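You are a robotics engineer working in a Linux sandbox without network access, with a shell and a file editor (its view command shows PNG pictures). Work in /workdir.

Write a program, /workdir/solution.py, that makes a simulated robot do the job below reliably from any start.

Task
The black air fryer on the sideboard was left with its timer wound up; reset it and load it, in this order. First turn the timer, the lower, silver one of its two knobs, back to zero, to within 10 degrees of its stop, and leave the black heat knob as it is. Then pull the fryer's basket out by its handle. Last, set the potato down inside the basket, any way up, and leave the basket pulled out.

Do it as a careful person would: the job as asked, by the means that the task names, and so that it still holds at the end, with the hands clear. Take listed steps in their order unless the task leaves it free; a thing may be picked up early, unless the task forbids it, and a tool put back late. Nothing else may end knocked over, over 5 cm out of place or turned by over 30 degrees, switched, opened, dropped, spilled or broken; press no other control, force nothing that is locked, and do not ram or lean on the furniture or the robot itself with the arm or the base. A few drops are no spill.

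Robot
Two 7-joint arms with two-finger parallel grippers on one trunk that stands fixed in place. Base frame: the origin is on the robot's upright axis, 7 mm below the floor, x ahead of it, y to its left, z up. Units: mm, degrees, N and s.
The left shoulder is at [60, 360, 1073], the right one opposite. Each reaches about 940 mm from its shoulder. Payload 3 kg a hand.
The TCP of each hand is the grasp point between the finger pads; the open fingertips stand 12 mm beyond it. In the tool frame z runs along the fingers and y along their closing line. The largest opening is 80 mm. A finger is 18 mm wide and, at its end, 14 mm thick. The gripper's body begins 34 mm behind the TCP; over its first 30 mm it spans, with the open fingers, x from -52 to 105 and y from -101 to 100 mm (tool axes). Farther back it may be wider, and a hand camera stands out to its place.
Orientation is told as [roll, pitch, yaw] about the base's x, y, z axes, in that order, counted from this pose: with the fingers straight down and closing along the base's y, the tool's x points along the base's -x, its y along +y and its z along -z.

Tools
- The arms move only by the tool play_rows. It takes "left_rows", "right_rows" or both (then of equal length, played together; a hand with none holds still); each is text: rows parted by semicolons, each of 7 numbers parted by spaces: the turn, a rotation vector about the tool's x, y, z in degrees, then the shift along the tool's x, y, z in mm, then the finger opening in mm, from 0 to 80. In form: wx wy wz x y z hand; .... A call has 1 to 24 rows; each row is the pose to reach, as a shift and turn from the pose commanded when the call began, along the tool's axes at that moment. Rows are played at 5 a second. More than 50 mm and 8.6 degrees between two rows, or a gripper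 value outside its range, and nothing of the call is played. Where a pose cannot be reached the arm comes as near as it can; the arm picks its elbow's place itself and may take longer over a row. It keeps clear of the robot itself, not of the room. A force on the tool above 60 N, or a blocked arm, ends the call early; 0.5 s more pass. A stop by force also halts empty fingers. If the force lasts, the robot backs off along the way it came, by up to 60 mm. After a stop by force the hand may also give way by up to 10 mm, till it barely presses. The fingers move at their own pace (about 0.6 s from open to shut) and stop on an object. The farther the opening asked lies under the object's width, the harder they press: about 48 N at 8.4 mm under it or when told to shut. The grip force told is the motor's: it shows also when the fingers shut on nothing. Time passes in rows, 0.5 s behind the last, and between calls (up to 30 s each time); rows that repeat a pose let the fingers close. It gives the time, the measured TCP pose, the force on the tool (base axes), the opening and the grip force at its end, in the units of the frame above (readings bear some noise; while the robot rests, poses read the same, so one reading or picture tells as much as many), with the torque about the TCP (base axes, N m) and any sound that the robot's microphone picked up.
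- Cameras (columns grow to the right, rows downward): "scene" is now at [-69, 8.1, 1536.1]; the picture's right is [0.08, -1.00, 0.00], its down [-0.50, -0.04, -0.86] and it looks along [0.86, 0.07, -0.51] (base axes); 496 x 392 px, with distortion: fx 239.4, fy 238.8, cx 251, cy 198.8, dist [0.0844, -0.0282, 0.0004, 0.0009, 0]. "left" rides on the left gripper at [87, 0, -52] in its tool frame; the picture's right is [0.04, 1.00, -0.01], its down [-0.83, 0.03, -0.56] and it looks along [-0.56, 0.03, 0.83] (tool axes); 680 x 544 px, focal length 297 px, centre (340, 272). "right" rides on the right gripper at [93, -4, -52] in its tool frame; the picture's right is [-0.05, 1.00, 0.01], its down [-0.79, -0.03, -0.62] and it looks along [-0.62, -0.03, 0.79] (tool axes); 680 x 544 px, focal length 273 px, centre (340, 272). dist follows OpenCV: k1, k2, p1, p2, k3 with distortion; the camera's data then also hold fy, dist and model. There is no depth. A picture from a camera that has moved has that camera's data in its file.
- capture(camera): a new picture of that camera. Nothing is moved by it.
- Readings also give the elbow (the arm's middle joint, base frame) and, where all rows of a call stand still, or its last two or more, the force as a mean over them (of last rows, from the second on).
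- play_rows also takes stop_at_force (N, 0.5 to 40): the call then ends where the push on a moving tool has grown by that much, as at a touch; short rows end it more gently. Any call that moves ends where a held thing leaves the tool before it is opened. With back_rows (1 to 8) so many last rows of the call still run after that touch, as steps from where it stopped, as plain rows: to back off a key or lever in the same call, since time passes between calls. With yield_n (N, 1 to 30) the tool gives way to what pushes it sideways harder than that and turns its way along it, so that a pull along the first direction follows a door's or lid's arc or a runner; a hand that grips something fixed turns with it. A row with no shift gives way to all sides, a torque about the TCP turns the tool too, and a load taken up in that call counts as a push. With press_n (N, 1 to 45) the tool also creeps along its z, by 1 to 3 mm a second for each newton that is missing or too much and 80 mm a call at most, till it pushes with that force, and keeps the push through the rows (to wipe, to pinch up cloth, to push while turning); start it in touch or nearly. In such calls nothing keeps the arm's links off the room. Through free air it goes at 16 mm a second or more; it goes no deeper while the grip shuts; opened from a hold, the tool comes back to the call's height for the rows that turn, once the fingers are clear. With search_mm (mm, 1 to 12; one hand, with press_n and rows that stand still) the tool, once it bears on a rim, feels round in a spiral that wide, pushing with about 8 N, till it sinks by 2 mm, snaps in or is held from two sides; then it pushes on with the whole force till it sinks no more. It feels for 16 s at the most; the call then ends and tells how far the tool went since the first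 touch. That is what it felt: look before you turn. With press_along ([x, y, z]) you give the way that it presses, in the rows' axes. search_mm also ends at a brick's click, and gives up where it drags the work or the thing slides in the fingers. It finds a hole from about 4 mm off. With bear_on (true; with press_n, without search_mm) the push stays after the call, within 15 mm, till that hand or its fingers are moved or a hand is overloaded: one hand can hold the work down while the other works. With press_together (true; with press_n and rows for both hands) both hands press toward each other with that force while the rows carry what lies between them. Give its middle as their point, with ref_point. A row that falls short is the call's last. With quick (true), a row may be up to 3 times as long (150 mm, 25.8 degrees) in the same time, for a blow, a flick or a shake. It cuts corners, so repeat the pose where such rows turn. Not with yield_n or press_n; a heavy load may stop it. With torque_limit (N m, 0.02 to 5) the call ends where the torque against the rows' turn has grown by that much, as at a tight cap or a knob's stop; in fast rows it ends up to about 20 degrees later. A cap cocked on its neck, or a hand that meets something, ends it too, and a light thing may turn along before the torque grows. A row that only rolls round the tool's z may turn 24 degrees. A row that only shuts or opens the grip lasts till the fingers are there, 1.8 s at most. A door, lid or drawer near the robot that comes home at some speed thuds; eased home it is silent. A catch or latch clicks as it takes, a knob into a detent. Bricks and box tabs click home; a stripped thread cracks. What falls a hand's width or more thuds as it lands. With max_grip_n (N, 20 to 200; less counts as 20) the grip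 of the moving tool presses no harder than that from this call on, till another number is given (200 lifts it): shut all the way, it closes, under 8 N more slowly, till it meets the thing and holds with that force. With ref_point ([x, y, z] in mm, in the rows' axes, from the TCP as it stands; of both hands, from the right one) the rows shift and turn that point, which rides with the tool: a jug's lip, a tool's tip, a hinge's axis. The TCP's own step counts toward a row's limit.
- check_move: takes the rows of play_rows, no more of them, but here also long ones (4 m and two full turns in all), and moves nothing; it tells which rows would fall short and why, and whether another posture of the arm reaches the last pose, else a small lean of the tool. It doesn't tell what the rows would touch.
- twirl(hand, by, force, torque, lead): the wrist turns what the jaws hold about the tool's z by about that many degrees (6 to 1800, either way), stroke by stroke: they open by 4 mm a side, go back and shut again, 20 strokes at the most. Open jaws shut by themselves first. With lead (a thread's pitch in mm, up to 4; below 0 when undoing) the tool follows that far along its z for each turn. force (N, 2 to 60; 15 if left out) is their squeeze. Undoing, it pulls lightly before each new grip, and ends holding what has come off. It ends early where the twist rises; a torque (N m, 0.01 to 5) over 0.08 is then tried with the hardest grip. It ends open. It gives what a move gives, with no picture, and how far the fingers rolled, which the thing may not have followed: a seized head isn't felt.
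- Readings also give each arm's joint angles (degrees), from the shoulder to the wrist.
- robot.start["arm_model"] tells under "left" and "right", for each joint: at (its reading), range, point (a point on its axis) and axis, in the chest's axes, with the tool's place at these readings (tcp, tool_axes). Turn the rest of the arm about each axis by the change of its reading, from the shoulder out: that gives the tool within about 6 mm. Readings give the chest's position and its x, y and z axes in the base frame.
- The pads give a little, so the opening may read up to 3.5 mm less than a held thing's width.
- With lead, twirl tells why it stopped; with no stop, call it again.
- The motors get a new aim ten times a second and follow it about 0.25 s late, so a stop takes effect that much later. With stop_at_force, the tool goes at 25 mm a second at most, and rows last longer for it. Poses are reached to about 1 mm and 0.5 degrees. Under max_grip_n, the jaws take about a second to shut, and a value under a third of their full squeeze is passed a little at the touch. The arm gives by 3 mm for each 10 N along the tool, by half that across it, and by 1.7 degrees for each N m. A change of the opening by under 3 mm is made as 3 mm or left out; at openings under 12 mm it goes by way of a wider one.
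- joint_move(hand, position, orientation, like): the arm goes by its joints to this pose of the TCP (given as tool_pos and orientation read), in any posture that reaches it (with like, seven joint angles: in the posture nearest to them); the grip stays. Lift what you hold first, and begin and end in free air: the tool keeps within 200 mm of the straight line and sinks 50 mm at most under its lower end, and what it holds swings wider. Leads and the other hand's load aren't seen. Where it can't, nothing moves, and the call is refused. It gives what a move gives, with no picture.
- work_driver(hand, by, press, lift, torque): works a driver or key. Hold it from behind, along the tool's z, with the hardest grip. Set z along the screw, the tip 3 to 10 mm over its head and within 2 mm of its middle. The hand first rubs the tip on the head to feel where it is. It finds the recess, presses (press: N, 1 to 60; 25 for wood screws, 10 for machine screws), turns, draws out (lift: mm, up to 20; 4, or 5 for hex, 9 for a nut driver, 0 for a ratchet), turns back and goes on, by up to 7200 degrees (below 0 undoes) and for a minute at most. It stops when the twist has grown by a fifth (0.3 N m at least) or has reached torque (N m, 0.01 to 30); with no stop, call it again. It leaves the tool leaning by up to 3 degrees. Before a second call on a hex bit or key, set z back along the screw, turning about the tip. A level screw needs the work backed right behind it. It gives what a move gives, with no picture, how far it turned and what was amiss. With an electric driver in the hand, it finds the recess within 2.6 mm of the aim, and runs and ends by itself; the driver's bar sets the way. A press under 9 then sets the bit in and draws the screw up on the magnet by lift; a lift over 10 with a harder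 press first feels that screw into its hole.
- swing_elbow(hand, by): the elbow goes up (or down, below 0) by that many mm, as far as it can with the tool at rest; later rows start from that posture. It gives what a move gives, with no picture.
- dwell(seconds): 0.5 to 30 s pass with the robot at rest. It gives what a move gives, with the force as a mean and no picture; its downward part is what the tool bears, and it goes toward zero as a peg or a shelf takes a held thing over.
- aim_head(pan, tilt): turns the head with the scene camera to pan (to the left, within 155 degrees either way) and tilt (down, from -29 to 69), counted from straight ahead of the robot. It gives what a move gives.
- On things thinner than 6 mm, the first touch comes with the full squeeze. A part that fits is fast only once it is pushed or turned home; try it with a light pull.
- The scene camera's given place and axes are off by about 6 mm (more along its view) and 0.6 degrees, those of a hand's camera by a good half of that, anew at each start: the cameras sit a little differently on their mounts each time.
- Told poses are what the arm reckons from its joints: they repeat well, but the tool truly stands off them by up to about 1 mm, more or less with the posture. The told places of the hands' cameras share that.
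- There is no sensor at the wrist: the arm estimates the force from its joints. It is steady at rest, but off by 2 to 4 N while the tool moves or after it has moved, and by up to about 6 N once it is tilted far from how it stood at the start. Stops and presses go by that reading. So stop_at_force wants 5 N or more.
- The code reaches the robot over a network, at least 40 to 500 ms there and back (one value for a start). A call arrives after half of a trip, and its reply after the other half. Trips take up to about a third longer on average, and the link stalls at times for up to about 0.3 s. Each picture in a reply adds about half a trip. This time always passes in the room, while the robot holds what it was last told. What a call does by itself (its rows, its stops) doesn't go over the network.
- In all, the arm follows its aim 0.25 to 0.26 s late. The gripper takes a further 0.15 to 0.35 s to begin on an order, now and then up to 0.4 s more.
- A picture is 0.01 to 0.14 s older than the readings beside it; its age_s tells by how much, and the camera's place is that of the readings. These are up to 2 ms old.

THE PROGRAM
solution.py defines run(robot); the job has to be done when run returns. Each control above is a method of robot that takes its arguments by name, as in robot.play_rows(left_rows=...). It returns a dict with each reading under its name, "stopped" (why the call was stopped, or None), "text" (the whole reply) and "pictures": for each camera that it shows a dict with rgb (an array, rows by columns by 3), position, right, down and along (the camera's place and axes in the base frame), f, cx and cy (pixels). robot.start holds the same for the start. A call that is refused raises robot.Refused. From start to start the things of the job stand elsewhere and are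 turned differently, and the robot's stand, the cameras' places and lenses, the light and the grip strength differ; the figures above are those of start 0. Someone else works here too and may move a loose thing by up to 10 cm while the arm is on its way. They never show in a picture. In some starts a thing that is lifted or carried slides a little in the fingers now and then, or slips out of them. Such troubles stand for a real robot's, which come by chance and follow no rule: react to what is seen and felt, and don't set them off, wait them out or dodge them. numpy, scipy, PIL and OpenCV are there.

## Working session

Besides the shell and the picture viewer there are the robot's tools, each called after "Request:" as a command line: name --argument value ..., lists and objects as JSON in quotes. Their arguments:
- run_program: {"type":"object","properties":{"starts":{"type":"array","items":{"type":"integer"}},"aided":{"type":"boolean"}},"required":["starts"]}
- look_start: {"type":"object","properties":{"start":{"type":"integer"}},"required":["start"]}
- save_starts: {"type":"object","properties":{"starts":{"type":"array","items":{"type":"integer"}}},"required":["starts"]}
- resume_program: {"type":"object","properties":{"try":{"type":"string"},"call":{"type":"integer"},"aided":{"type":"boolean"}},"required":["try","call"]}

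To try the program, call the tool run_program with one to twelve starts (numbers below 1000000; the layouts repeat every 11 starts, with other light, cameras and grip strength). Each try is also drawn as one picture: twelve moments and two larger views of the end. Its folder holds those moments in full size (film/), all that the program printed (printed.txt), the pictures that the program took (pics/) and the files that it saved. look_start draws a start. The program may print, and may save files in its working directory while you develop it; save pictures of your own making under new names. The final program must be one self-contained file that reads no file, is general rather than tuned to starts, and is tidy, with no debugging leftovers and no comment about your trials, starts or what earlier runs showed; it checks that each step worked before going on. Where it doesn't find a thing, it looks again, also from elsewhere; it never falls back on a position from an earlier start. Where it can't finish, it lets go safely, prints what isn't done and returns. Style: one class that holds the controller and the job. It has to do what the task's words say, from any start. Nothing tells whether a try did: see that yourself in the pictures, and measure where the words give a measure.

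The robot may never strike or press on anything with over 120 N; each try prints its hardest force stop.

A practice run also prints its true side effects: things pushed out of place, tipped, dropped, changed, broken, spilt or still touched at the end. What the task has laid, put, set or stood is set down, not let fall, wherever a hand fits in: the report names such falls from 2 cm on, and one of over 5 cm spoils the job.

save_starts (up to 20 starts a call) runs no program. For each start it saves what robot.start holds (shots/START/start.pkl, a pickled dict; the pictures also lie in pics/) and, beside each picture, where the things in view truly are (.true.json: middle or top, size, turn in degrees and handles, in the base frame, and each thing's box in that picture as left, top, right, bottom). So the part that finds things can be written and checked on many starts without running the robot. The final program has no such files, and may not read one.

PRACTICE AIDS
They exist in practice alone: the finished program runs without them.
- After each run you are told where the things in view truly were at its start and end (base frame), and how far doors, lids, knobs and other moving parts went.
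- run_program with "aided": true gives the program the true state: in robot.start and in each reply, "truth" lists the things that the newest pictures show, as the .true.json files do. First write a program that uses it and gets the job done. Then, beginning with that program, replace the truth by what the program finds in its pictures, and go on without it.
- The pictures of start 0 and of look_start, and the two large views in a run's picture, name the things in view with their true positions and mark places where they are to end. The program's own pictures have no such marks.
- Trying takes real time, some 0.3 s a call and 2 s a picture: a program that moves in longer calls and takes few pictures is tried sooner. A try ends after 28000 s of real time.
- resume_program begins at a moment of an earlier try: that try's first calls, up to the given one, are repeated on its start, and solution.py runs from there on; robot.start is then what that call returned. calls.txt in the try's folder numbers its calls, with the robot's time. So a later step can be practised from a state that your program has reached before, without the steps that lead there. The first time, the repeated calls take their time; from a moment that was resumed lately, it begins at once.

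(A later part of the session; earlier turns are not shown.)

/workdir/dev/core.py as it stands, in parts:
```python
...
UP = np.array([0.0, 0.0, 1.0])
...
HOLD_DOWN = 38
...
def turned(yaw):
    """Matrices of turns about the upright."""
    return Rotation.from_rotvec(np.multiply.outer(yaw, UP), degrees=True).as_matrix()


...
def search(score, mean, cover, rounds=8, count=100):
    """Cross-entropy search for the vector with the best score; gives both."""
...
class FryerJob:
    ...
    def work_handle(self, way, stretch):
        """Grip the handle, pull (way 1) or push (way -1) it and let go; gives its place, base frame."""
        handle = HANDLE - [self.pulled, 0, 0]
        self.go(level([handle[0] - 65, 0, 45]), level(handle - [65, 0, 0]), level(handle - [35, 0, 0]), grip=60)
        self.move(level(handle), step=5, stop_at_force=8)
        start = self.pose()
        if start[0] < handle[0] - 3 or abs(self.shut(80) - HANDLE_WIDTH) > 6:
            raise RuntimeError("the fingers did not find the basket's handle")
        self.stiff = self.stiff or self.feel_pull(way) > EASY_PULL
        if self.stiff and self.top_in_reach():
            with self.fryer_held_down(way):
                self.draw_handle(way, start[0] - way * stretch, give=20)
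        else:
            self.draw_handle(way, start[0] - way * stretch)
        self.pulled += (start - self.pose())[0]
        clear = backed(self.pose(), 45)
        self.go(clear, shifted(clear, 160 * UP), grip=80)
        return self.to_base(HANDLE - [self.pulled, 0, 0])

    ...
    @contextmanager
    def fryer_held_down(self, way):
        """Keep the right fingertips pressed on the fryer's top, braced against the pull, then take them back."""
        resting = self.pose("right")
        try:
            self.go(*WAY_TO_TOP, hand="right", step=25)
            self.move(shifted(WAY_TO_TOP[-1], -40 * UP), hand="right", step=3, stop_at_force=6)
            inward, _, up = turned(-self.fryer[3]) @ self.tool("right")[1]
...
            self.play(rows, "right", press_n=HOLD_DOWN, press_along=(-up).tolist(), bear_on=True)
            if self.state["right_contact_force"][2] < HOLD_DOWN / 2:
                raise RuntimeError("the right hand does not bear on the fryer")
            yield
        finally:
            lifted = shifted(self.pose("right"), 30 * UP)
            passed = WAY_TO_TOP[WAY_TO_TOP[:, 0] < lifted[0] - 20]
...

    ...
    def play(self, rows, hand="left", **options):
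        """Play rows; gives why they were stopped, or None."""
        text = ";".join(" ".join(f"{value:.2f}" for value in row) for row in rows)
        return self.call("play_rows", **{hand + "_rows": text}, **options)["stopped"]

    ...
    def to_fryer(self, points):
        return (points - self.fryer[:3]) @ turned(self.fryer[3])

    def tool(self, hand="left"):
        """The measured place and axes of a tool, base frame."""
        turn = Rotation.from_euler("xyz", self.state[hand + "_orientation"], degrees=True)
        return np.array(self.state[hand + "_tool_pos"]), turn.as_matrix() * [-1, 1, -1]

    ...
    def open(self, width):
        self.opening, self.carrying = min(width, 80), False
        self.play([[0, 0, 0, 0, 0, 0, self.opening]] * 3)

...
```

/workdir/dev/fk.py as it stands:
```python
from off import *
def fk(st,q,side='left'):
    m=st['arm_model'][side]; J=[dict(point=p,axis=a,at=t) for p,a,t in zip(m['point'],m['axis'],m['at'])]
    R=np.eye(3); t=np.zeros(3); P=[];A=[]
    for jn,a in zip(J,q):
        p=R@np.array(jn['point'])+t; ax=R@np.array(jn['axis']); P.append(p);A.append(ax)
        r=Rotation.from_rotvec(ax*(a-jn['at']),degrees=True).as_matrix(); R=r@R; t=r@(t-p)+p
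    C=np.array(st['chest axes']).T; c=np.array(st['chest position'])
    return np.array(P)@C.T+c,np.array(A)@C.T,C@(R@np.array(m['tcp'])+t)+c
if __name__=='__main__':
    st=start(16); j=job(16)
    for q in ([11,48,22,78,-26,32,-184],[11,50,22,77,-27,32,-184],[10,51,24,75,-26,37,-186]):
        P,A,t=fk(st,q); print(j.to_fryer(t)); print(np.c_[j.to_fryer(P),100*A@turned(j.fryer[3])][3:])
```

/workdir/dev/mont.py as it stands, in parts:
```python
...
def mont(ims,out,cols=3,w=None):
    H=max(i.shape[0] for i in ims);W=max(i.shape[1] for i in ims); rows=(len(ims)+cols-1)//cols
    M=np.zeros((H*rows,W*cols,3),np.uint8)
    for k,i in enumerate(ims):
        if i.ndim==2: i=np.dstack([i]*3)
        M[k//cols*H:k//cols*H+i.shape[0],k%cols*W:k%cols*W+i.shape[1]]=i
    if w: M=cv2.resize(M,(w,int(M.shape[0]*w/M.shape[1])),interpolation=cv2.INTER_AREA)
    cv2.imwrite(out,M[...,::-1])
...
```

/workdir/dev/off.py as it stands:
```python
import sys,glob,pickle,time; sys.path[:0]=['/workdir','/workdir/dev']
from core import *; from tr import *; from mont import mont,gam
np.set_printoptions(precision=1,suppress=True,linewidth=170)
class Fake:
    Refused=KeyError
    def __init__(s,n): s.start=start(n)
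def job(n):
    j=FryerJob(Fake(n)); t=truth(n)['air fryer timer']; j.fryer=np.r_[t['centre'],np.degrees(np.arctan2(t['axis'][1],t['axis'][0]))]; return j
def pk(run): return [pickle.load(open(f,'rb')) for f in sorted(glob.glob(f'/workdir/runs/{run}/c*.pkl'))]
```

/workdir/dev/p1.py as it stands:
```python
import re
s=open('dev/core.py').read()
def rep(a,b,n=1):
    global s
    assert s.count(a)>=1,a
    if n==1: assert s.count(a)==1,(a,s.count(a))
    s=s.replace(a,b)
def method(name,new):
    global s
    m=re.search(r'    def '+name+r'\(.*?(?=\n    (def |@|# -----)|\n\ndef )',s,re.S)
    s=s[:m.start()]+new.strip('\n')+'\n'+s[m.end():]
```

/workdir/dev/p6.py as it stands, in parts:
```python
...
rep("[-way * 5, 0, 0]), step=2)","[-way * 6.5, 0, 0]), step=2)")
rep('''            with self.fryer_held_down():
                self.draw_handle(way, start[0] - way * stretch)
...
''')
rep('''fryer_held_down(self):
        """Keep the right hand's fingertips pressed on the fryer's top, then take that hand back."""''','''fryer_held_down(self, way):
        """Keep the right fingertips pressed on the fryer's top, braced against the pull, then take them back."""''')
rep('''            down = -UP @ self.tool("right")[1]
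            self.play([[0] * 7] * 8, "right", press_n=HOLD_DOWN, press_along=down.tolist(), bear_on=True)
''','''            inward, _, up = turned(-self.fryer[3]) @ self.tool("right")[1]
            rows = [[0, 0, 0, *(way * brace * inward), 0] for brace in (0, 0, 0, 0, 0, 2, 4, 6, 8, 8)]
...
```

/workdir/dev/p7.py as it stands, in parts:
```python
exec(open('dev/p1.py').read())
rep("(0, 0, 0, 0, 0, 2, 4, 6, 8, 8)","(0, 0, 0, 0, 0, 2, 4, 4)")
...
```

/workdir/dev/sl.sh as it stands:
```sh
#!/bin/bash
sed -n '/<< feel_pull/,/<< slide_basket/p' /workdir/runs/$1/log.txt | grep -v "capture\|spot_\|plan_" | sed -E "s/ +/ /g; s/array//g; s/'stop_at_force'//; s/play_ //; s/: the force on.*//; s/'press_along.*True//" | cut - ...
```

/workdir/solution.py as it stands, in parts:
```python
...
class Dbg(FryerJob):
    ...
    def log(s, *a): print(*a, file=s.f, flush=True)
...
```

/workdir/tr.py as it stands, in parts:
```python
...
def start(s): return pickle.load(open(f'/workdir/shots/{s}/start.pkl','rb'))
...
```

Request:
run_program --starts '[66,65,57,56,59]'

```text
start 66: the program ran to its end; ended at 241 s after 99 calls; force stops 0; side effects: none; picture: runs/037_start66/film.png
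truly, at the start (base frame, mm): air fryer timer middle [866.0, -90.0, 1082.0], turned to 119.0 degrees (shut 0.0, open 270.0); air fryer basket middle [936.0, -101.0, 956.0], slid to 0.0 (shut 0.0, open 200.0); potato middle [821.0, 185.0, 885.0], turned -40.0 degrees; freezer door middle [529.0, -614.0, 1427.0], turned to 0.0 degrees (shut 0.0, open 100.0)
truly, at the end (base frame, mm): air fryer timer middle [869.0, -89.0, 1082.0], turned to 0.0 degrees (shut 0.0, open 270.0); air fryer basket middle [742.0, -68.0, 956.0], slid to 200.0 (shut 0.0, open 200.0); potato middle [853.0, -71.0, 920.0], turned 28.0 degrees; air fryer top [821.0, -81.0, 901.0], turned -99.0 degrees; air fryer heat dial middle [873.0, -90.0, 1142.0], turned to 150.0 degrees (shut 0.0, open 180.0); freezer door middle [529.0, -614.0, 1427.0], turned to 0.0 degrees (shut 0.0, open 100.0); filter basket middle [995.0, 106.0, 1082.0], turned -95.0 degrees; microwave power dial middle [817.0, 478.0, 1125.0], turned to 180.0 degrees (shut 0.0, open 180.0); microwave timer middle [817.0, 478.0, 1017.0], turned to 0.0 degrees (shut 0.0, open 240.0); coffee carafe middle [988.0, 107.0, 956.0], turned -95.0 degrees; soda bottle cap middle [1084.0, 258.0, 1160.0], turned -97.0 degrees; lace runner middle [820.0, 288.0, 845.0], its own corners [[822.0, 999.0, 867.0], [707.0, -213.0, 624.0], [836.0, -225.0, 624.0], [952.0, 987.0, 867.0]], 92% lying open; coffee maker switch middle [930.0, 62.0, 881.0], slid to -0.0 (shut 0.0, open 4.0)
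truly, parts that move: air fryer timer turns from 0 (shut) to 270 (open) degrees: 119 at the start, 0 to 119 on the way, 0 at the end; air fryer basket slides from 0 (shut) to 200 (open) mm: 0 at the start, 0 to 200 on the way, 200 at the end; freezer door turns from 0 (shut) to 100 (open) degrees: 0 at the start, 0 to 0 on the way, 0 at the end; air fryer heat dial turns from 0 (shut) to 180 (open) degrees: 150 at the start, 150 to 150 on the way, 150 at the end; coffee maker switch slides from 0 (shut) to 4 (open) mm: -0 at the start, -0 to -0 on the way, -0 at the end; cutlery drawer slides from 0 (shut) to 340 (open) mm: 0 at the start, 0 to 0 on the way, 0 at the end; microwave timer turns from 0 (shut) to 240 (open) degrees: 0 at the start, 0 to 0 on the way, 0 at the end; microwave power dial turns from 0 (shut) to 180 (open) degrees: 180 at the start, 180 to 180 on the way, 180 at the end
Done: turning the timer to zero, pulling the basket out, setting the potato in the basket

start 65: the program ran to its end; ended at 274 s after 101 calls; force stops 0; side effects: none; picture: runs/037_start65/film.png
truly, at the start (base frame, mm): air fryer timer middle [758.0, -167.0, 1069.0], turned to 118.9 degrees (shut 0.0, open 270.0); air fryer basket middle [829.0, -174.0, 944.0], slid to 0.0 (shut 0.0, open 200.0); potato middle [718.0, 178.0, 873.0], turned 137.0 degrees; microwave power dial middle [674.0, 397.0, 1112.0], turned to 180.0 degrees (shut 0.0, open 180.0); soda bottle cap middle [908.0, 218.0, 1181.0], turned -118.0 degrees; air fryer heat dial middle [761.0, -167.0, 1129.0], turned to 150.0 degrees (shut 0.0, open 180.0); filter basket middle [875.0, 37.0, 1070.0], turned -92.0 degrees; microwave timer middle [674.0, 397.0, 1004.0],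 turned to 0.0 degrees (shut 0.0, open 240.0); soda bottle middle [908.0, 218.0, 1020.0], turned -118.0 degrees; coffee carafe middle [867.0, 37.0, 945.0], turned -92.0 degrees; lace runner middle [688.0, 208.0, 833.0], its own corners [[646.0, 917.0, 855.0], [607.0, -299.0, 612.0], [737.0, -303.0, 612.0], [776.0, 913.0, 855.0]], 92% lying open; coffee maker tank middle [992.0, 33.0, 1070.0], turned -92.0 degrees
truly, at the end (base frame, mm): air fryer timer middle [758.0, -167.0, 1069.0], turned to 0.0 degrees (shut 0.0, open 270.0); air fryer basket middle [630.0, -154.0, 944.0], slid to 200.0 (shut 0.0, open 200.0); potato middle [728.0, -147.0, 907.0], turned 21.0 degrees; air fryer top [709.0, -162.0, 888.0], turned -96.0 degrees; air fryer heat dial middle [762.0, -167.0, 1129.0], turned to 150.0 degrees (shut 0.0, open 180.0); filter basket middle [875.0, 37.0, 1070.0], turned -92.0 degrees; microwave power dial middle [674.0, 397.0, 1112.0], turned to 180.0 degrees (shut 0.0, open 180.0); freezer door middle [455.0, -711.0, 1415.0], turned to 0.0 degrees (shut 0.0, open 100.0); microwave timer middle [674.0, 397.0, 1004.0], turned to 0.0 degrees (shut 0.0, open 240.0); coffee carafe middle [867.0, 37.0, 945.0], turned -92.0 degrees; lace runner middle [688.0, 208.0, 833.0], its own corners [[646.0, 917.0, 855.0], [607.0, -299.0, 612.0], [737.0, -303.0, 612.0], [776.0, 913.0, 855.0]], 92% lying open; coffee maker switch middle [813.0, -11.0, 868.0], slid to -0.0 (shut 0.0, open 4.0)
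truly, parts that move: air fryer timer turns from 0 (shut) to 270 (open) degrees: 118.9 at the start, -0 to 118.9 on the way, 0 at the end; air fryer basket slides from 0 (shut) to 200 (open) mm: 0 at the start, 0 to 200 on the way, 200 at the end; microwave power dial turns from 0 (shut) to 180 (open) degrees: 180 at the start, 180 to 180 on the way, 180 at the end; air fryer heat dial turns from 0 (shut) to 180 (open) degrees: 150 at the start, 150 to 150 on the way, 150 at the end; microwave timer turns from 0 (shut) to 240 (open) degrees: 0 at the start, 0 to 0 on the way, 0 at the end; freezer door turns from 0 (shut) to 100 (open) degrees: 0 at the start, 0 to 0 on the way, 0 at the end; coffee maker switch slides from 0 (shut) to 4 (open) mm: -0 at the start, -0 to -0 on the way, -0 at the end; cutlery drawer slides from 0 (shut) to 340 (open) mm: 0 at the start, 0 to 0 on the way, 0 at the end
Done: turning the timer to zero, pulling the basket out, setting the potato in the basket

start 57: the program ran to its end; ended at 277 s after 114 calls; force stops 0; side effects: none; picture: runs/037_start57/film.png
truly, at the start (base frame, mm): air fryer timer middle [789.0, -129.0, 1068.0], turned to 119.0 degrees (shut 0.0, open 270.0); air fryer basket middle [860.0, -139.0, 943.0], slid to 0.0 (shut 0.0, open 200.0); potato middle [722.0, -29.0, 872.0], turned -173.0 degrees; strawberry magnet middle [442.0, -501.0, 1429.0], turned -94.0 degrees; toucan magnet middle [443.0, -488.0, 1499.0], turned -94.0 degrees; sunflower magnet middle [438.0, -564.0, 1447.0], turned -94.0 degrees; flower magnet middle [444.0, -482.0, 1575.0], turned -94.0 degrees; blue plate magnet middle [438.0, -564.0, 1512.0], turned -94.0 degrees; air fryer heat dial middle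 [793.0, -129.0, 1128.0], turned to 150.0 degrees (shut 0.0, open 180.0); freezer door middle [466.0, -662.0, 1413.0], turned to 0.0 degrees (shut 0.0, open 100.0); leaf magnet middle [439.0, -551.0, 1574.0], turned -94.0 degrees
truly, at the end (base frame, mm): air fryer timer middle [789.0, -129.0, 1068.0], turned to 0.0 degrees (shut 0.0, open 270.0); air fryer basket middle [662.0, -112.0, 943.0], slid to 200.0 (shut 0.0, open 200.0); potato middle [757.0, -122.0, 905.0], turned -136.0 degrees; air fryer top [741.0, -123.0, 887.0], turned -98.0 degrees; air fryer heat dial middle [793.0, -130.0, 1128.0], turned to 150.0 degrees (shut 0.0, open 180.0); memo magnet middle [434.0, -658.0, 1358.0], turned -94.0 degrees; freezer door middle [466.0, -662.0, 1413.0], turned to 0.0 degrees (shut 0.0, open 100.0); filter basket middle [914.0, 70.0, 1068.0], turned -94.0 degrees; microwave power dial middle [726.0, 438.0, 1111.0], turned to 180.0 degrees (shut 0.0, open 180.0); microwave timer middle [726.0, 438.0, 1003.0], turned to 0.0 degrees (shut 0.0, open 240.0); coffee carafe middle [906.0, 70.0, 939.0], turned -94.0 degrees; lace runner middle [734.0, 248.0, 832.0], its own corners [[718.0, 958.0, 854.0], [634.0, -256.0, 610.0], [763.0, -265.0, 610.0], [848.0, 949.0, 854.0]], 92% lying open; coffee maker switch middle [850.0, 24.0, 867.0], slid to -0.0 (shut 0.0, open 4.0)
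truly, parts that move: air fryer timer turns from 0 (shut) to 270 (open) degrees: 119 at the start, -0 to 119 on the way, 0 at the end; air fryer basket slides from 0 (shut) to 200 (open) mm: 0 at the start, 0 to 200 on the way, 200 at the end; air fryer heat dial turns from 0 (shut) to 180 (open) degrees: 150 at the start, 150 to 150 on the way, 150 at the end; freezer door turns from 0 (shut) to 100 (open) degrees: 0 at the start, 0 to 0 on the way, 0 at the end; coffee maker switch slides from 0 (shut) to 4 (open) mm: -0 at the start, -0 to -0 on the way, -0 at the end; cutlery drawer slides from 0 (shut) to 340 (open) mm: 0 at the start, 0 to 0 on the way, 0 at the end; microwave power dial turns from 0 (shut) to 180 (open) degrees: 180 at the start, 180 to 180 on the way, 180 at the end; microwave timer turns from 0 (shut) to 240 (open) degrees: 0 at the start, 0 to 0 on the way, 0 at the end
Done: turning the timer to zero, pulling the basket out, setting the potato in the basket

start 56: the program ran to its end; ended at 337 s after 167 calls; force stops 0; side effects: none; picture: runs/037_start56/film.png
truly, at the start (base frame, mm): air fryer timer middle [627.0, 427.0, 1068.0], turned to 119.0 degrees (shut 0.0, open 270.0); air fryer basket middle [685.0, 470.0, 942.0], slid to 0.0 (shut 0.0, open 200.0); potato middle [296.0, 675.0, 871.0], turned 128.0 degrees; air fryer heat dial middle [630.0, 429.0, 1128.0], turned to 150.0 degrees (shut 0.0, open 180.0); freezer door middle [775.0, -178.0, 1413.0], turned to 0.0 degrees (shut 0.0, open 100.0); filter basket middle [575.0, 656.0, 1068.0], turned -49.0 degrees; soda bottle cap middle [496.0, 781.0, 1160.0], turned -92.0 degrees; olive jar middle [769.0, -56.0, 975.0], turned -71.0 degrees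; microwave power dial middle [182.0, 784.0, 1111.0], turned to 180.0 degrees (shut 0.0, open 180.0); chilli sauce bottle middle [814.0, -119.0, 999.0], turned -36.0 degrees
truly, at the end (base frame, mm): air fryer timer middle [628.0, 427.0, 1068.0], turned to 0.8 degrees (shut 0.0, open 270.0); air fryer basket middle [525.0, 349.0, 942.0], slid to 200.0 (shut 0.0, open 200.0); potato middle [605.0, 408.0, 904.0], turned 87.0 degrees; air fryer top [589.0, 397.0, 887.0], turned -53.0 degrees; air fryer heat dial middle [631.0, 429.0, 1128.0], turned to 150.0 degrees (shut 0.0, open 180.0); filter basket middle [575.0, 656.0, 1068.0], turned -49.0 degrees; microwave power dial middle [182.0, 784.0, 1111.0], turned to 180.0 degrees (shut 0.0, open 180.0); microwave timer middle [182.0, 784.0, 1003.0], turned to 0.0 degrees (shut 0.0, open 240.0); coffee carafe middle [569.0, 651.0, 945.0], turned -49.0 degrees; lace runner middle [322.0, 654.0, 831.0], its own corners [[-191.0, 1146.0, 853.0], [607.0, 227.0, 610.0], [705.0, 313.0, 610.0], [-93.0, 1231.0, 853.0]], 92% lying open; coffee maker switch middle [562.0, 578.0, 867.0], slid to -0.0 (shut 0.0, open 4.0); soda bottle middle [496.0, 781.0, 1009.0], turned -92.0 degrees
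truly, parts that move: air fryer timer turns from 0 (shut) to 270 (open) degrees: 119 at the start, 0.8 to 119 on the way, 0.8 at the end; air fryer basket slides from 0 (shut) to 200 (open) mm: 0 at the start, 0 to 200 on the way, 200 at the end; air fryer heat dial turns from 0 (shut) to 180 (open) degrees: 150 at the start, 150 to 150 on the way, 150 at the end; freezer door turns from 0 (shut) to 100 (open) degrees: 0 at the start, 0 to 0 on the way, 0 at the end; microwave power dial turns from 0 (shut) to 180 (open) degrees: 180 at the start, 180 to 180 on the way, 180 at the end; coffee maker switch slides from 0 (shut) to 4 (open) mm: -0 at the start, -0 to -0 on the way, -0 at the end; cutlery drawer slides from 0 (shut) to 340 (open) mm: 0 at the start, 0 to 0 on the way, 0 at the end; microwave timer turns from 0 (shut) to 240 (open) degrees: 0 at the start, 0 to 0 on the way, 0 at the end
Done: turning the timer to zero, pulling the basket out, setting the potato in the basket

start 59: the program ran to its end; ended at 257 s after 104 calls; force stops 0; side effects: none; picture: runs/037_start59/film.png
truly, at the start (base frame, mm): air fryer timer middle [810.0, -124.0, 1072.0], turned to 118.9 degrees (shut 0.0, open 270.0); air fryer basket middle [882.0, -127.0, 947.0], slid to 0.0 (shut 0.0, open 200.0); potato middle [704.0, 71.0, 877.0], turned -169.0 degrees; microwave power dial middle [681.0, 444.0, 1115.0], turned to 180.0 degrees (shut 0.0, open 180.0); toucan magnet middle [522.0, -510.0, 1503.0], turned -86.0 degrees; flower magnet middle [522.0, -505.0, 1579.0], turned -86.0 degrees; air fryer heat dial middle [814.0, -124.0, 1132.0], turned to 150.0 degrees (shut 0.0, open 180.0); microwave timer middle [681.0, 444.0, 1007.0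], turned to 0.0 degrees (shut 0.0, open 240.0); blue plate magnet middle [526.0, -587.0, 1516.0], turned -86.0 degrees; filter basket middle [915.0, 104.0, 1073.0], turned -86.0 degrees
truly, at the end (base frame, mm): air fryer timer middle [811.0, -124.0, 1072.0], turned to 0.0 degrees (shut 0.0, open 270.0); air fryer basket middle [683.0, -120.0, 947.0], slid to 200.0 (shut 0.0, open 200.0); potato middle [783.0, -119.0, 911.0], turned -134.0 degrees; air fryer top [762.0, -122.0, 891.0], turned -92.0 degrees; air fryer heat dial middle [815.0, -124.0, 1132.0], turned to 150.0 degrees (shut 0.0, open 180.0); filter basket middle [915.0, 104.0, 1073.0], turned -86.0 degrees; microwave power dial middle [681.0, 444.0, 1115.0], turned to 180.0 degrees (shut 0.0, open 180.0); coffee carafe middle [907.0, 104.0, 951.0], turned -86.0 degrees; microwave timer middle [681.0, 444.0, 1007.0], turned to 0.0 degrees (shut 0.0, open 240.0); freezer door middle [567.0, -680.0, 1418.0], turned to 0.0 degrees (shut 0.0, open 100.0); lace runner middle [713.0, 257.0, 836.0], its own corners [[604.0, 959.0, 858.0], [680.0, -256.0, 615.0], [810.0, -247.0, 615.0], [733.0, 968.0, 858.0]], 92% lying open; coffee maker switch middle [858.0, 51.0, 871.0], slid to -0.0 (shut 0.0, open 4.0)
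truly, parts that move: air fryer timer turns from 0 (shut) to 270 (open) degrees: 118.9 at the start, -0 to 118.9 on the way, 0 at the end; air fryer basket slides from 0 (shut) to 200 (open) mm: 0 at the start, 0 to 200 on the way, 200 at the end; microwave power dial turns from 0 (shut) to 180 (open) degrees: 180 at the start, 180 to 180 on the way, 180 at the end; air fryer heat dial turns from 0 (shut) to 180 (open) degrees: 150 at the start, 150 to 150 on the way, 150 at the end; microwave timer turns from 0 (shut) to 240 (open) degrees: 0 at the start, 0 to 0 on the way, 0 at the end; freezer door turns from 0 (shut) to 100 (open) degrees: 0 at the start, 0 to 0 on the way, 0 at the end; coffee maker switch slides from 0 (shut) to 4 (open) mm: -0 at the start, -0 to -0 on the way, -0 at the end; cutlery drawer slides from 0 (shut) to 340 (open) mm: 0 at the start, 0 to 0 on the way, 0 at the end
Done: turning the timer to zero, pulling the basket out, setting the potato in the basket
```

```bash
cd /workdir && cp dev/core.py solution.py && cat > dev/g5.py <<'E'
from fk import *
import re
ims=[]
for n in (66,65,57,59):
    r=f'037_start{n}'; P=pk(r); j=job(n%11); st=start(n%11)
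    ims+=[cv2.resize(gam(p['pic']['rgb'],0.7),None,fx=1.5,fy=1.5) for p in P if 'dist' in p['pic']][-1:]
    out=[]
    for l in open(f'runs/{r}/log.txt'):
        if 'RIGHT' in l:
            q=[float(x) for x in re.search(r' q \[([^]]*)\]',l)[1].split()]
            J,A,t=fk(st,q,'right'); J=j.to_fryer(J)
            pts=np.vstack([np.linspace(J[3],J[5],20),np.linspace(J[5],J[6],4)])
            g=min(np.hypot(np.maximum(x0-pts[:,0],0),np.maximum(pts[:,1]-y0-0.07*np.maximum(pts[:,0]-x0,0),0)).min() for x0,y0 in ((-300,-262),(-342,-278)))
            out.append(int(g))
    print(n,'forearm axis to fridge',out)
mont(ims,'m.png',2)
E
python3 dev/g5.py; dev/sl.sh 037_start66 >/dev/null; grep "RIGHT" runs/037_start66/log.txt | sed -E "s/ +/ /g" | cut -c1-130 | sed -n 2,9p; grep -h "<< slide\|plan_entry" runs/037*/log.txt | sed -E "s/ +/ /g" | cut -c1-130
```

```text
66 forearm axis to fridge [200, 254, 144, 83, 79, 77, 248, 197, 189, 249, 143, 83, 81, 79, 257, 190, 176]
65 forearm axis to fridge [131, 252, 128, 137, 135, 133, 244, 192, 119, 252, 130, 137, 138, 138, 239, 182, 109]
57 forearm axis to fridge [141, 254, 123, 99, 97, 95, 238, 190, 127, 254, 118, 95, 97, 95, 238, 186, 118]
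59 forearm axis to fridge [193, 261, 156, 148, 143, 143, 262, 203, 183, 264, 152, 146, 146, 146, 258, 199, 171]
 #45 play_ t88 RIGHT [-448.3 -53.6 264.9 7.8 -0.2 276.3] F [-1.7 -0.2 -1.2] w 0.0 q [ 25 -17 14 97 -2 95 -49] 
 #46 play_ t93 RIGHT [-126. -1.4 195. 55.6 0.4 355.2] F [-1.3 -1. 0.1] w 0.0 q [ 24 12 3 91 -50 39 -110] 
 #47 play_ t96 RIGHT [ 60.9 -8.9 155.3 59.8 5.1 359.9] F [-1.7 -0.5 -0.6] w 0.0 q [ 16 51 6 40 -40 37 -133] 
 #48 play_ t98 RIGHT [ 60.1 -8.4 139.4 60. 5.1 359.9] F [-0.5 -1.3 2.5] w 0.0 q [ 16 49 4 45 -42 34 -130] {'stop_at_force': 6} sto
 #49 play_ t100 RIGHT [ 58.3 -8.9 139. 62.1 5.4 360.3] F [-3.7 -1.8 35.7] w 0.0 q [ 16 48 3 48 -44 30 -127] {'press_n': 38, 'press
 #53 play_ t111 RIGHT [-412.3 -19.6 248.8 12.1 -0.2 347.3] F [-1. 0.4 -0.6] w 0.0 q [ 29 -11 11 95 -7 89 -118] 
 #54 play_ t116 RIGHT [-480.4 -131.4 260.3 -2.3 0. 189.5] F [-0.3 1.3 0.4] w 0.0 q [ 10 -27 16 104 9 104 26] 
 #55 play_ t119 RIGHT [-536.4 -359.1 260.3 -2.1 -0.2 189.1] F [-0.7 1.7 -0.7] w 0.0 q [ 8 -50 -3 119 -2 113 5] 
<< slide_basket None 200.0 339.5s
<< plan_entry [[ -61.5 4.5 -15. 31. 2.5 136. ] [ -41. -0.5 -162. 14.5 1. 136.5]] (6.0, 117.6) 0.8s
<< slide_basket None 200.0 256.7s
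<< plan_entry [[ -61.5 4.5 -15. 31. 2.5 136. ] [ -41. -0.5 -162. 14.5 1. 136.5]] (6.0, 5.1) 0.9s
<< slide_basket None 200.0 271.7s
<< plan_entry [[ -61.5 4.5 -15. 31. 2.5 136. ] [ -44.3 -4.2 -162. 16.8 -3.9 135.8]] (3.6, -0.4) 1.0s
<< slide_basket None 200.0 274.9s
<< plan_entry [[ -61.5 4.5 -15. 31. 2.5 136. ] [ -41. -0.5 -162. 14.5 1. 136.5]] (6.0, 4.5) 0.9s
<< slide_basket None 200.0 258.5s
<< plan_entry [[ -61.5 4.5 -15. 31. 2.5 136. ] [ -34.2 -2.5 -136.7 30.2 -3. 142. ]] (2.0, -2.4) 0.7s
```

View /workdir/m.png

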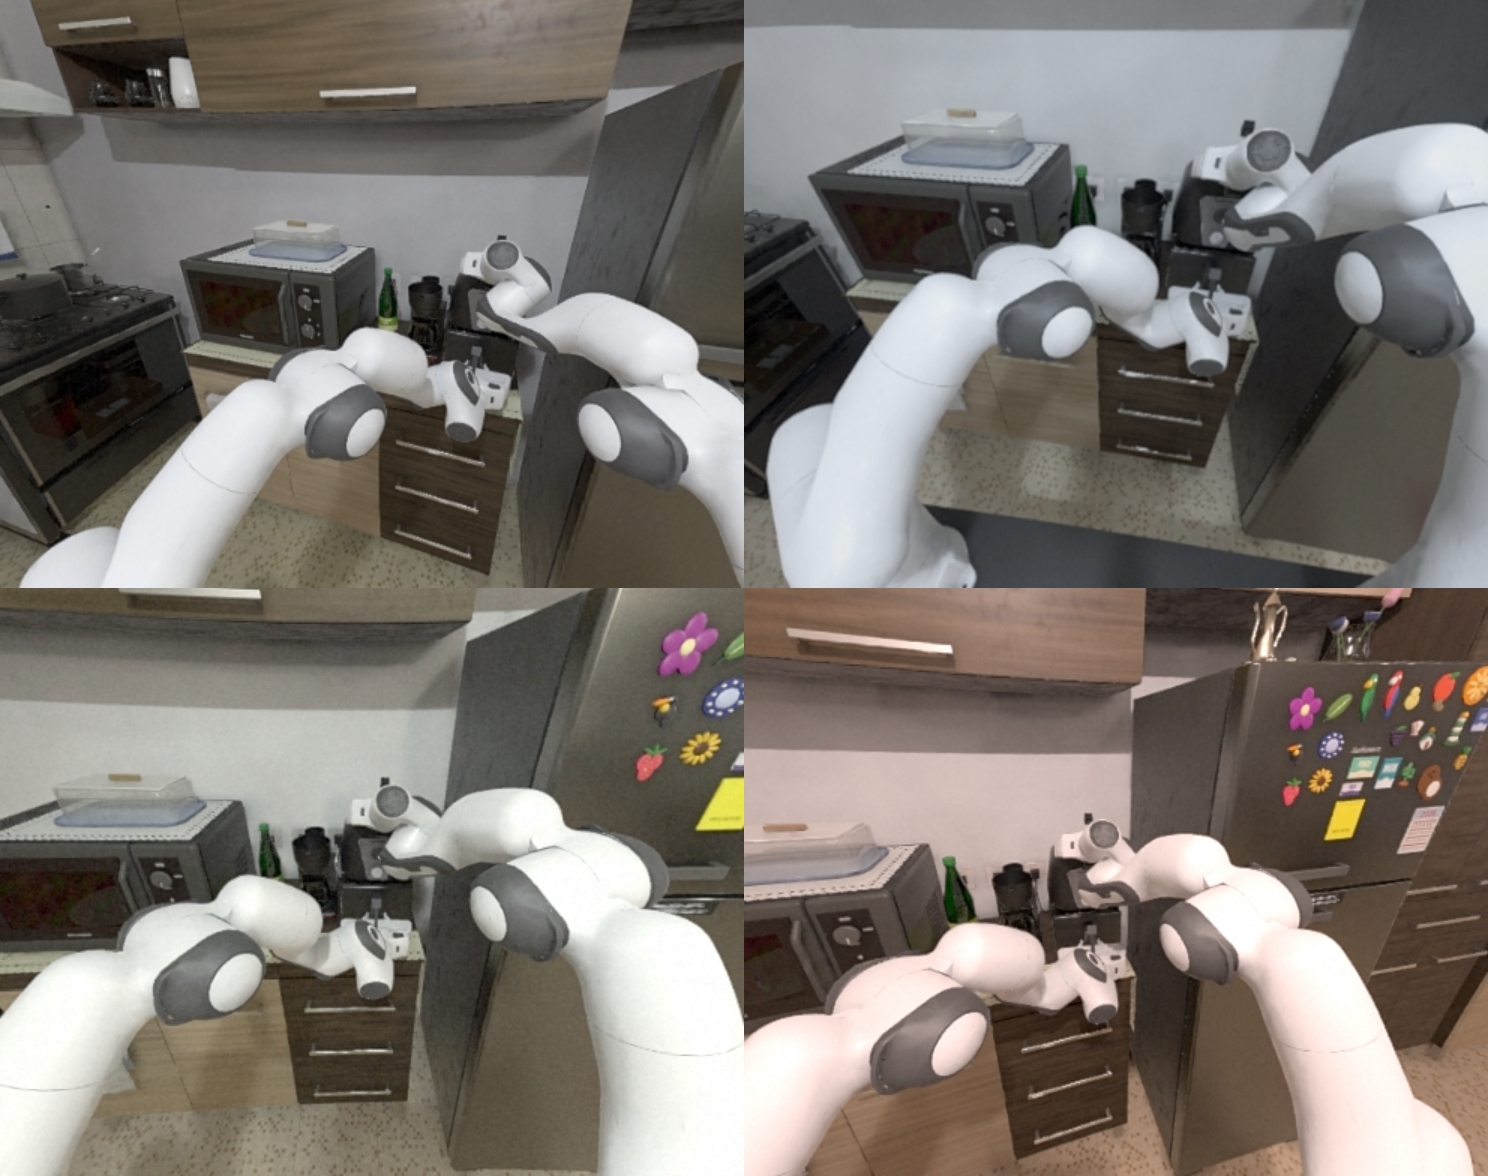

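```bash
cd /workdir && cat > dev/p8.py <<'E'
exec(open('dev/p1.py').read())
rep('''fryer_held_down(self, way):
        """Keep the right fingertips pressed on the fryer's top, braced against the pull, then take them back."""''','''fryer_held_down(self):
        """Keep the right hand's fingertips pressed on the fryer's top, then take that hand back."""''')
rep('''            inward, _, up = turned(-self.fryer[3]) @ self.tool("right")[1]
            rows = [[0, 0, 0, *(way * brace * inward), 0] for brace in (0, 0, 0, 0, 0, 2, 4, 4)]
            self.play(rows, "right", press_n=HOLD_DOWN, press_along=(-up).tolist(), bear_on=True)
''','''            down = -UP @ self.tool("right")[1]
            self.play([[0] * 7] * 8, "right", press_n=HOLD_DOWN, press_along=down.tolist(), bear_on=True)
''')
rep("fryer_held_down(way)","fryer_held_down()")
rep("give=20","give=26")
open('dev/core.py','w').write(s)
E
python3 dev/p8.py && cp dev/core.py solution.py && sed -n '/def slide_basket/,/def pick/p' solution.py; awk 'length>120{print FNR": "length}' solution.py
```

```text
    def slide_basket(self, goal):
        """Slide the basket until it stands `goal` mm out, unless the potato has come into its way.

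        The stretches are short until it is sure that the basket moves and not the whole fryer.
        """
        way = np.sign(goal - self.pulled)
        self.travel([-220, 120, 70, 20, 0, 0])
        self.swing_to(FRONT_VIEW, LEVEL_POSTURE)
        picture = self.recheck_fryer()
        home, longest = self.fryer[:2], 12
        for _ in range(14):
            potato = self.spot_on_worktop(picture)
            if way > 0 and potato is not None and np.abs(potato[:, 1]).min() < BASKET_SIDE + 5:
                return
            before, stretch = self.pulled, min(abs(goal - self.pulled), longest)
            handle = self.work_handle(way, stretch)
            picture = self.recheck_fryer()
            self.pulled = min(HANDLE[0] - self.to_fryer(handle)[0], TRAVEL)
            if before + way * stretch > TRAVEL - 1 and self.pulled > TRAVEL - 6:
                self.pulled = TRAVEL
            if way * (goal - self.pulled) < 3:
                return
            moved = way * (self.pulled - before) > stretch / 2
            dragged = np.linalg.norm(self.fryer[:2] - home)
            if dragged > 20 or (self.stiff and not moved):
                break
            self.stiff = self.stiff or dragged > 3 or not moved
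            longest = TRAVEL if moved and (self.top_in_reach() or not self.stiff) else 20
        raise RuntimeError(f"the basket sticks {self.pulled:.0f} mm out")

    def work_handle(self, way, stretch):
        """Grip the handle, pull (way 1) or push (way -1) it and let go; gives its place, base frame."""
        handle = HANDLE - [self.pulled, 0, 0]
        self.go(level([handle[0] - 65, 0, 45]), level(handle - [65, 0, 0]), level(handle - [35, 0, 0]), grip=60)
        self.move(level(handle), step=5, stop_at_force=8)
        start = self.pose()
        if start[0] < handle[0] - 3 or abs(self.shut(80) - HANDLE_WIDTH) > 6:
            raise RuntimeError("the fingers did not find the basket's handle")
        self.stiff = self.stiff or self.feel_pull(way) > EASY_PULL
        if self.stiff and self.top_in_reach():
            with self.fryer_held_down():
                self.draw_handle(way, start[0] - way * stretch, give=26)
        else:
            self.draw_handle(way, start[0] - way * stretch)
        self.pulled += (start - self.pose())[0]
        clear = backed(self.pose(), 45)
        self.go(clear, shifted(clear, 160 * UP), grip=80)
        return self.to_base(HANDLE - [self.pulled, 0, 0])

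    def feel_pull(self, way):
        """The force against a tug so short that the arm gives way before the fryer does."""
        at_rest = np.array(self.state["left_contact_force"])
        self.go(shifted(self.pose(), [-way * 6.5, 0, 0]), step=2)
        return way * (self.state["left_contact_force"] - at_rest) @ turned(self.fryer[3])[:, 0]

    def draw_handle(self, way, end, give=0):
        """Get the gripped handle going, take it gently on to x = `end` or to its stop, and let go.

        `give` is how far the arms may bend before the basket follows.
        """
        rest = way * (self.pose()[0] - end)
        self.move(shifted(self.pose(), [-way * (min(rest, 20) + give), 0, 0]), step=3, stop_at_force=40)
        for _ in range(4):
            rest = way * (self.pose()[0] - end)
            if rest > 1.5:
                self.move(shifted(self.pose(), [-way * (rest + 4 + give / 2), 0, 0]), step=3, stop_at_force=8)
        if self.state["left_gripper_width"] < HANDLE_WIDTH - 6:
            raise RuntimeError("the fingers slid off the basket's handle")
        self.open(60)

    @contextmanager
    def fryer_held_down(self):
        """Keep the right hand's fingertips pressed on the fryer's top, then take that hand back."""
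        resting = self.pose("right")
        try:
            self.go(*WAY_TO_TOP, hand="right", step=25)
            self.move(shifted(WAY_TO_TOP[-1], -40 * UP), hand="right", step=3, stop_at_force=6)
            down = -UP @ self.tool("right")[1]
            self.play([[0] * 7] * 8, "right", press_n=HOLD_DOWN, press_along=down.tolist(), bear_on=True)
            if self.state["right_contact_force"][2] < HOLD_DOWN / 2:
                raise RuntimeError("the right hand does not bear on the fryer")
            yield
        finally:
            lifted = shifted(self.pose("right"), 30 * UP)
            passed = WAY_TO_TOP[WAY_TO_TOP[:, 0] < lifted[0] - 20]
            self.go(lifted, *passed[::-1], resting, hand="right", step=25)

    def pick(self, grasp, outline):
```

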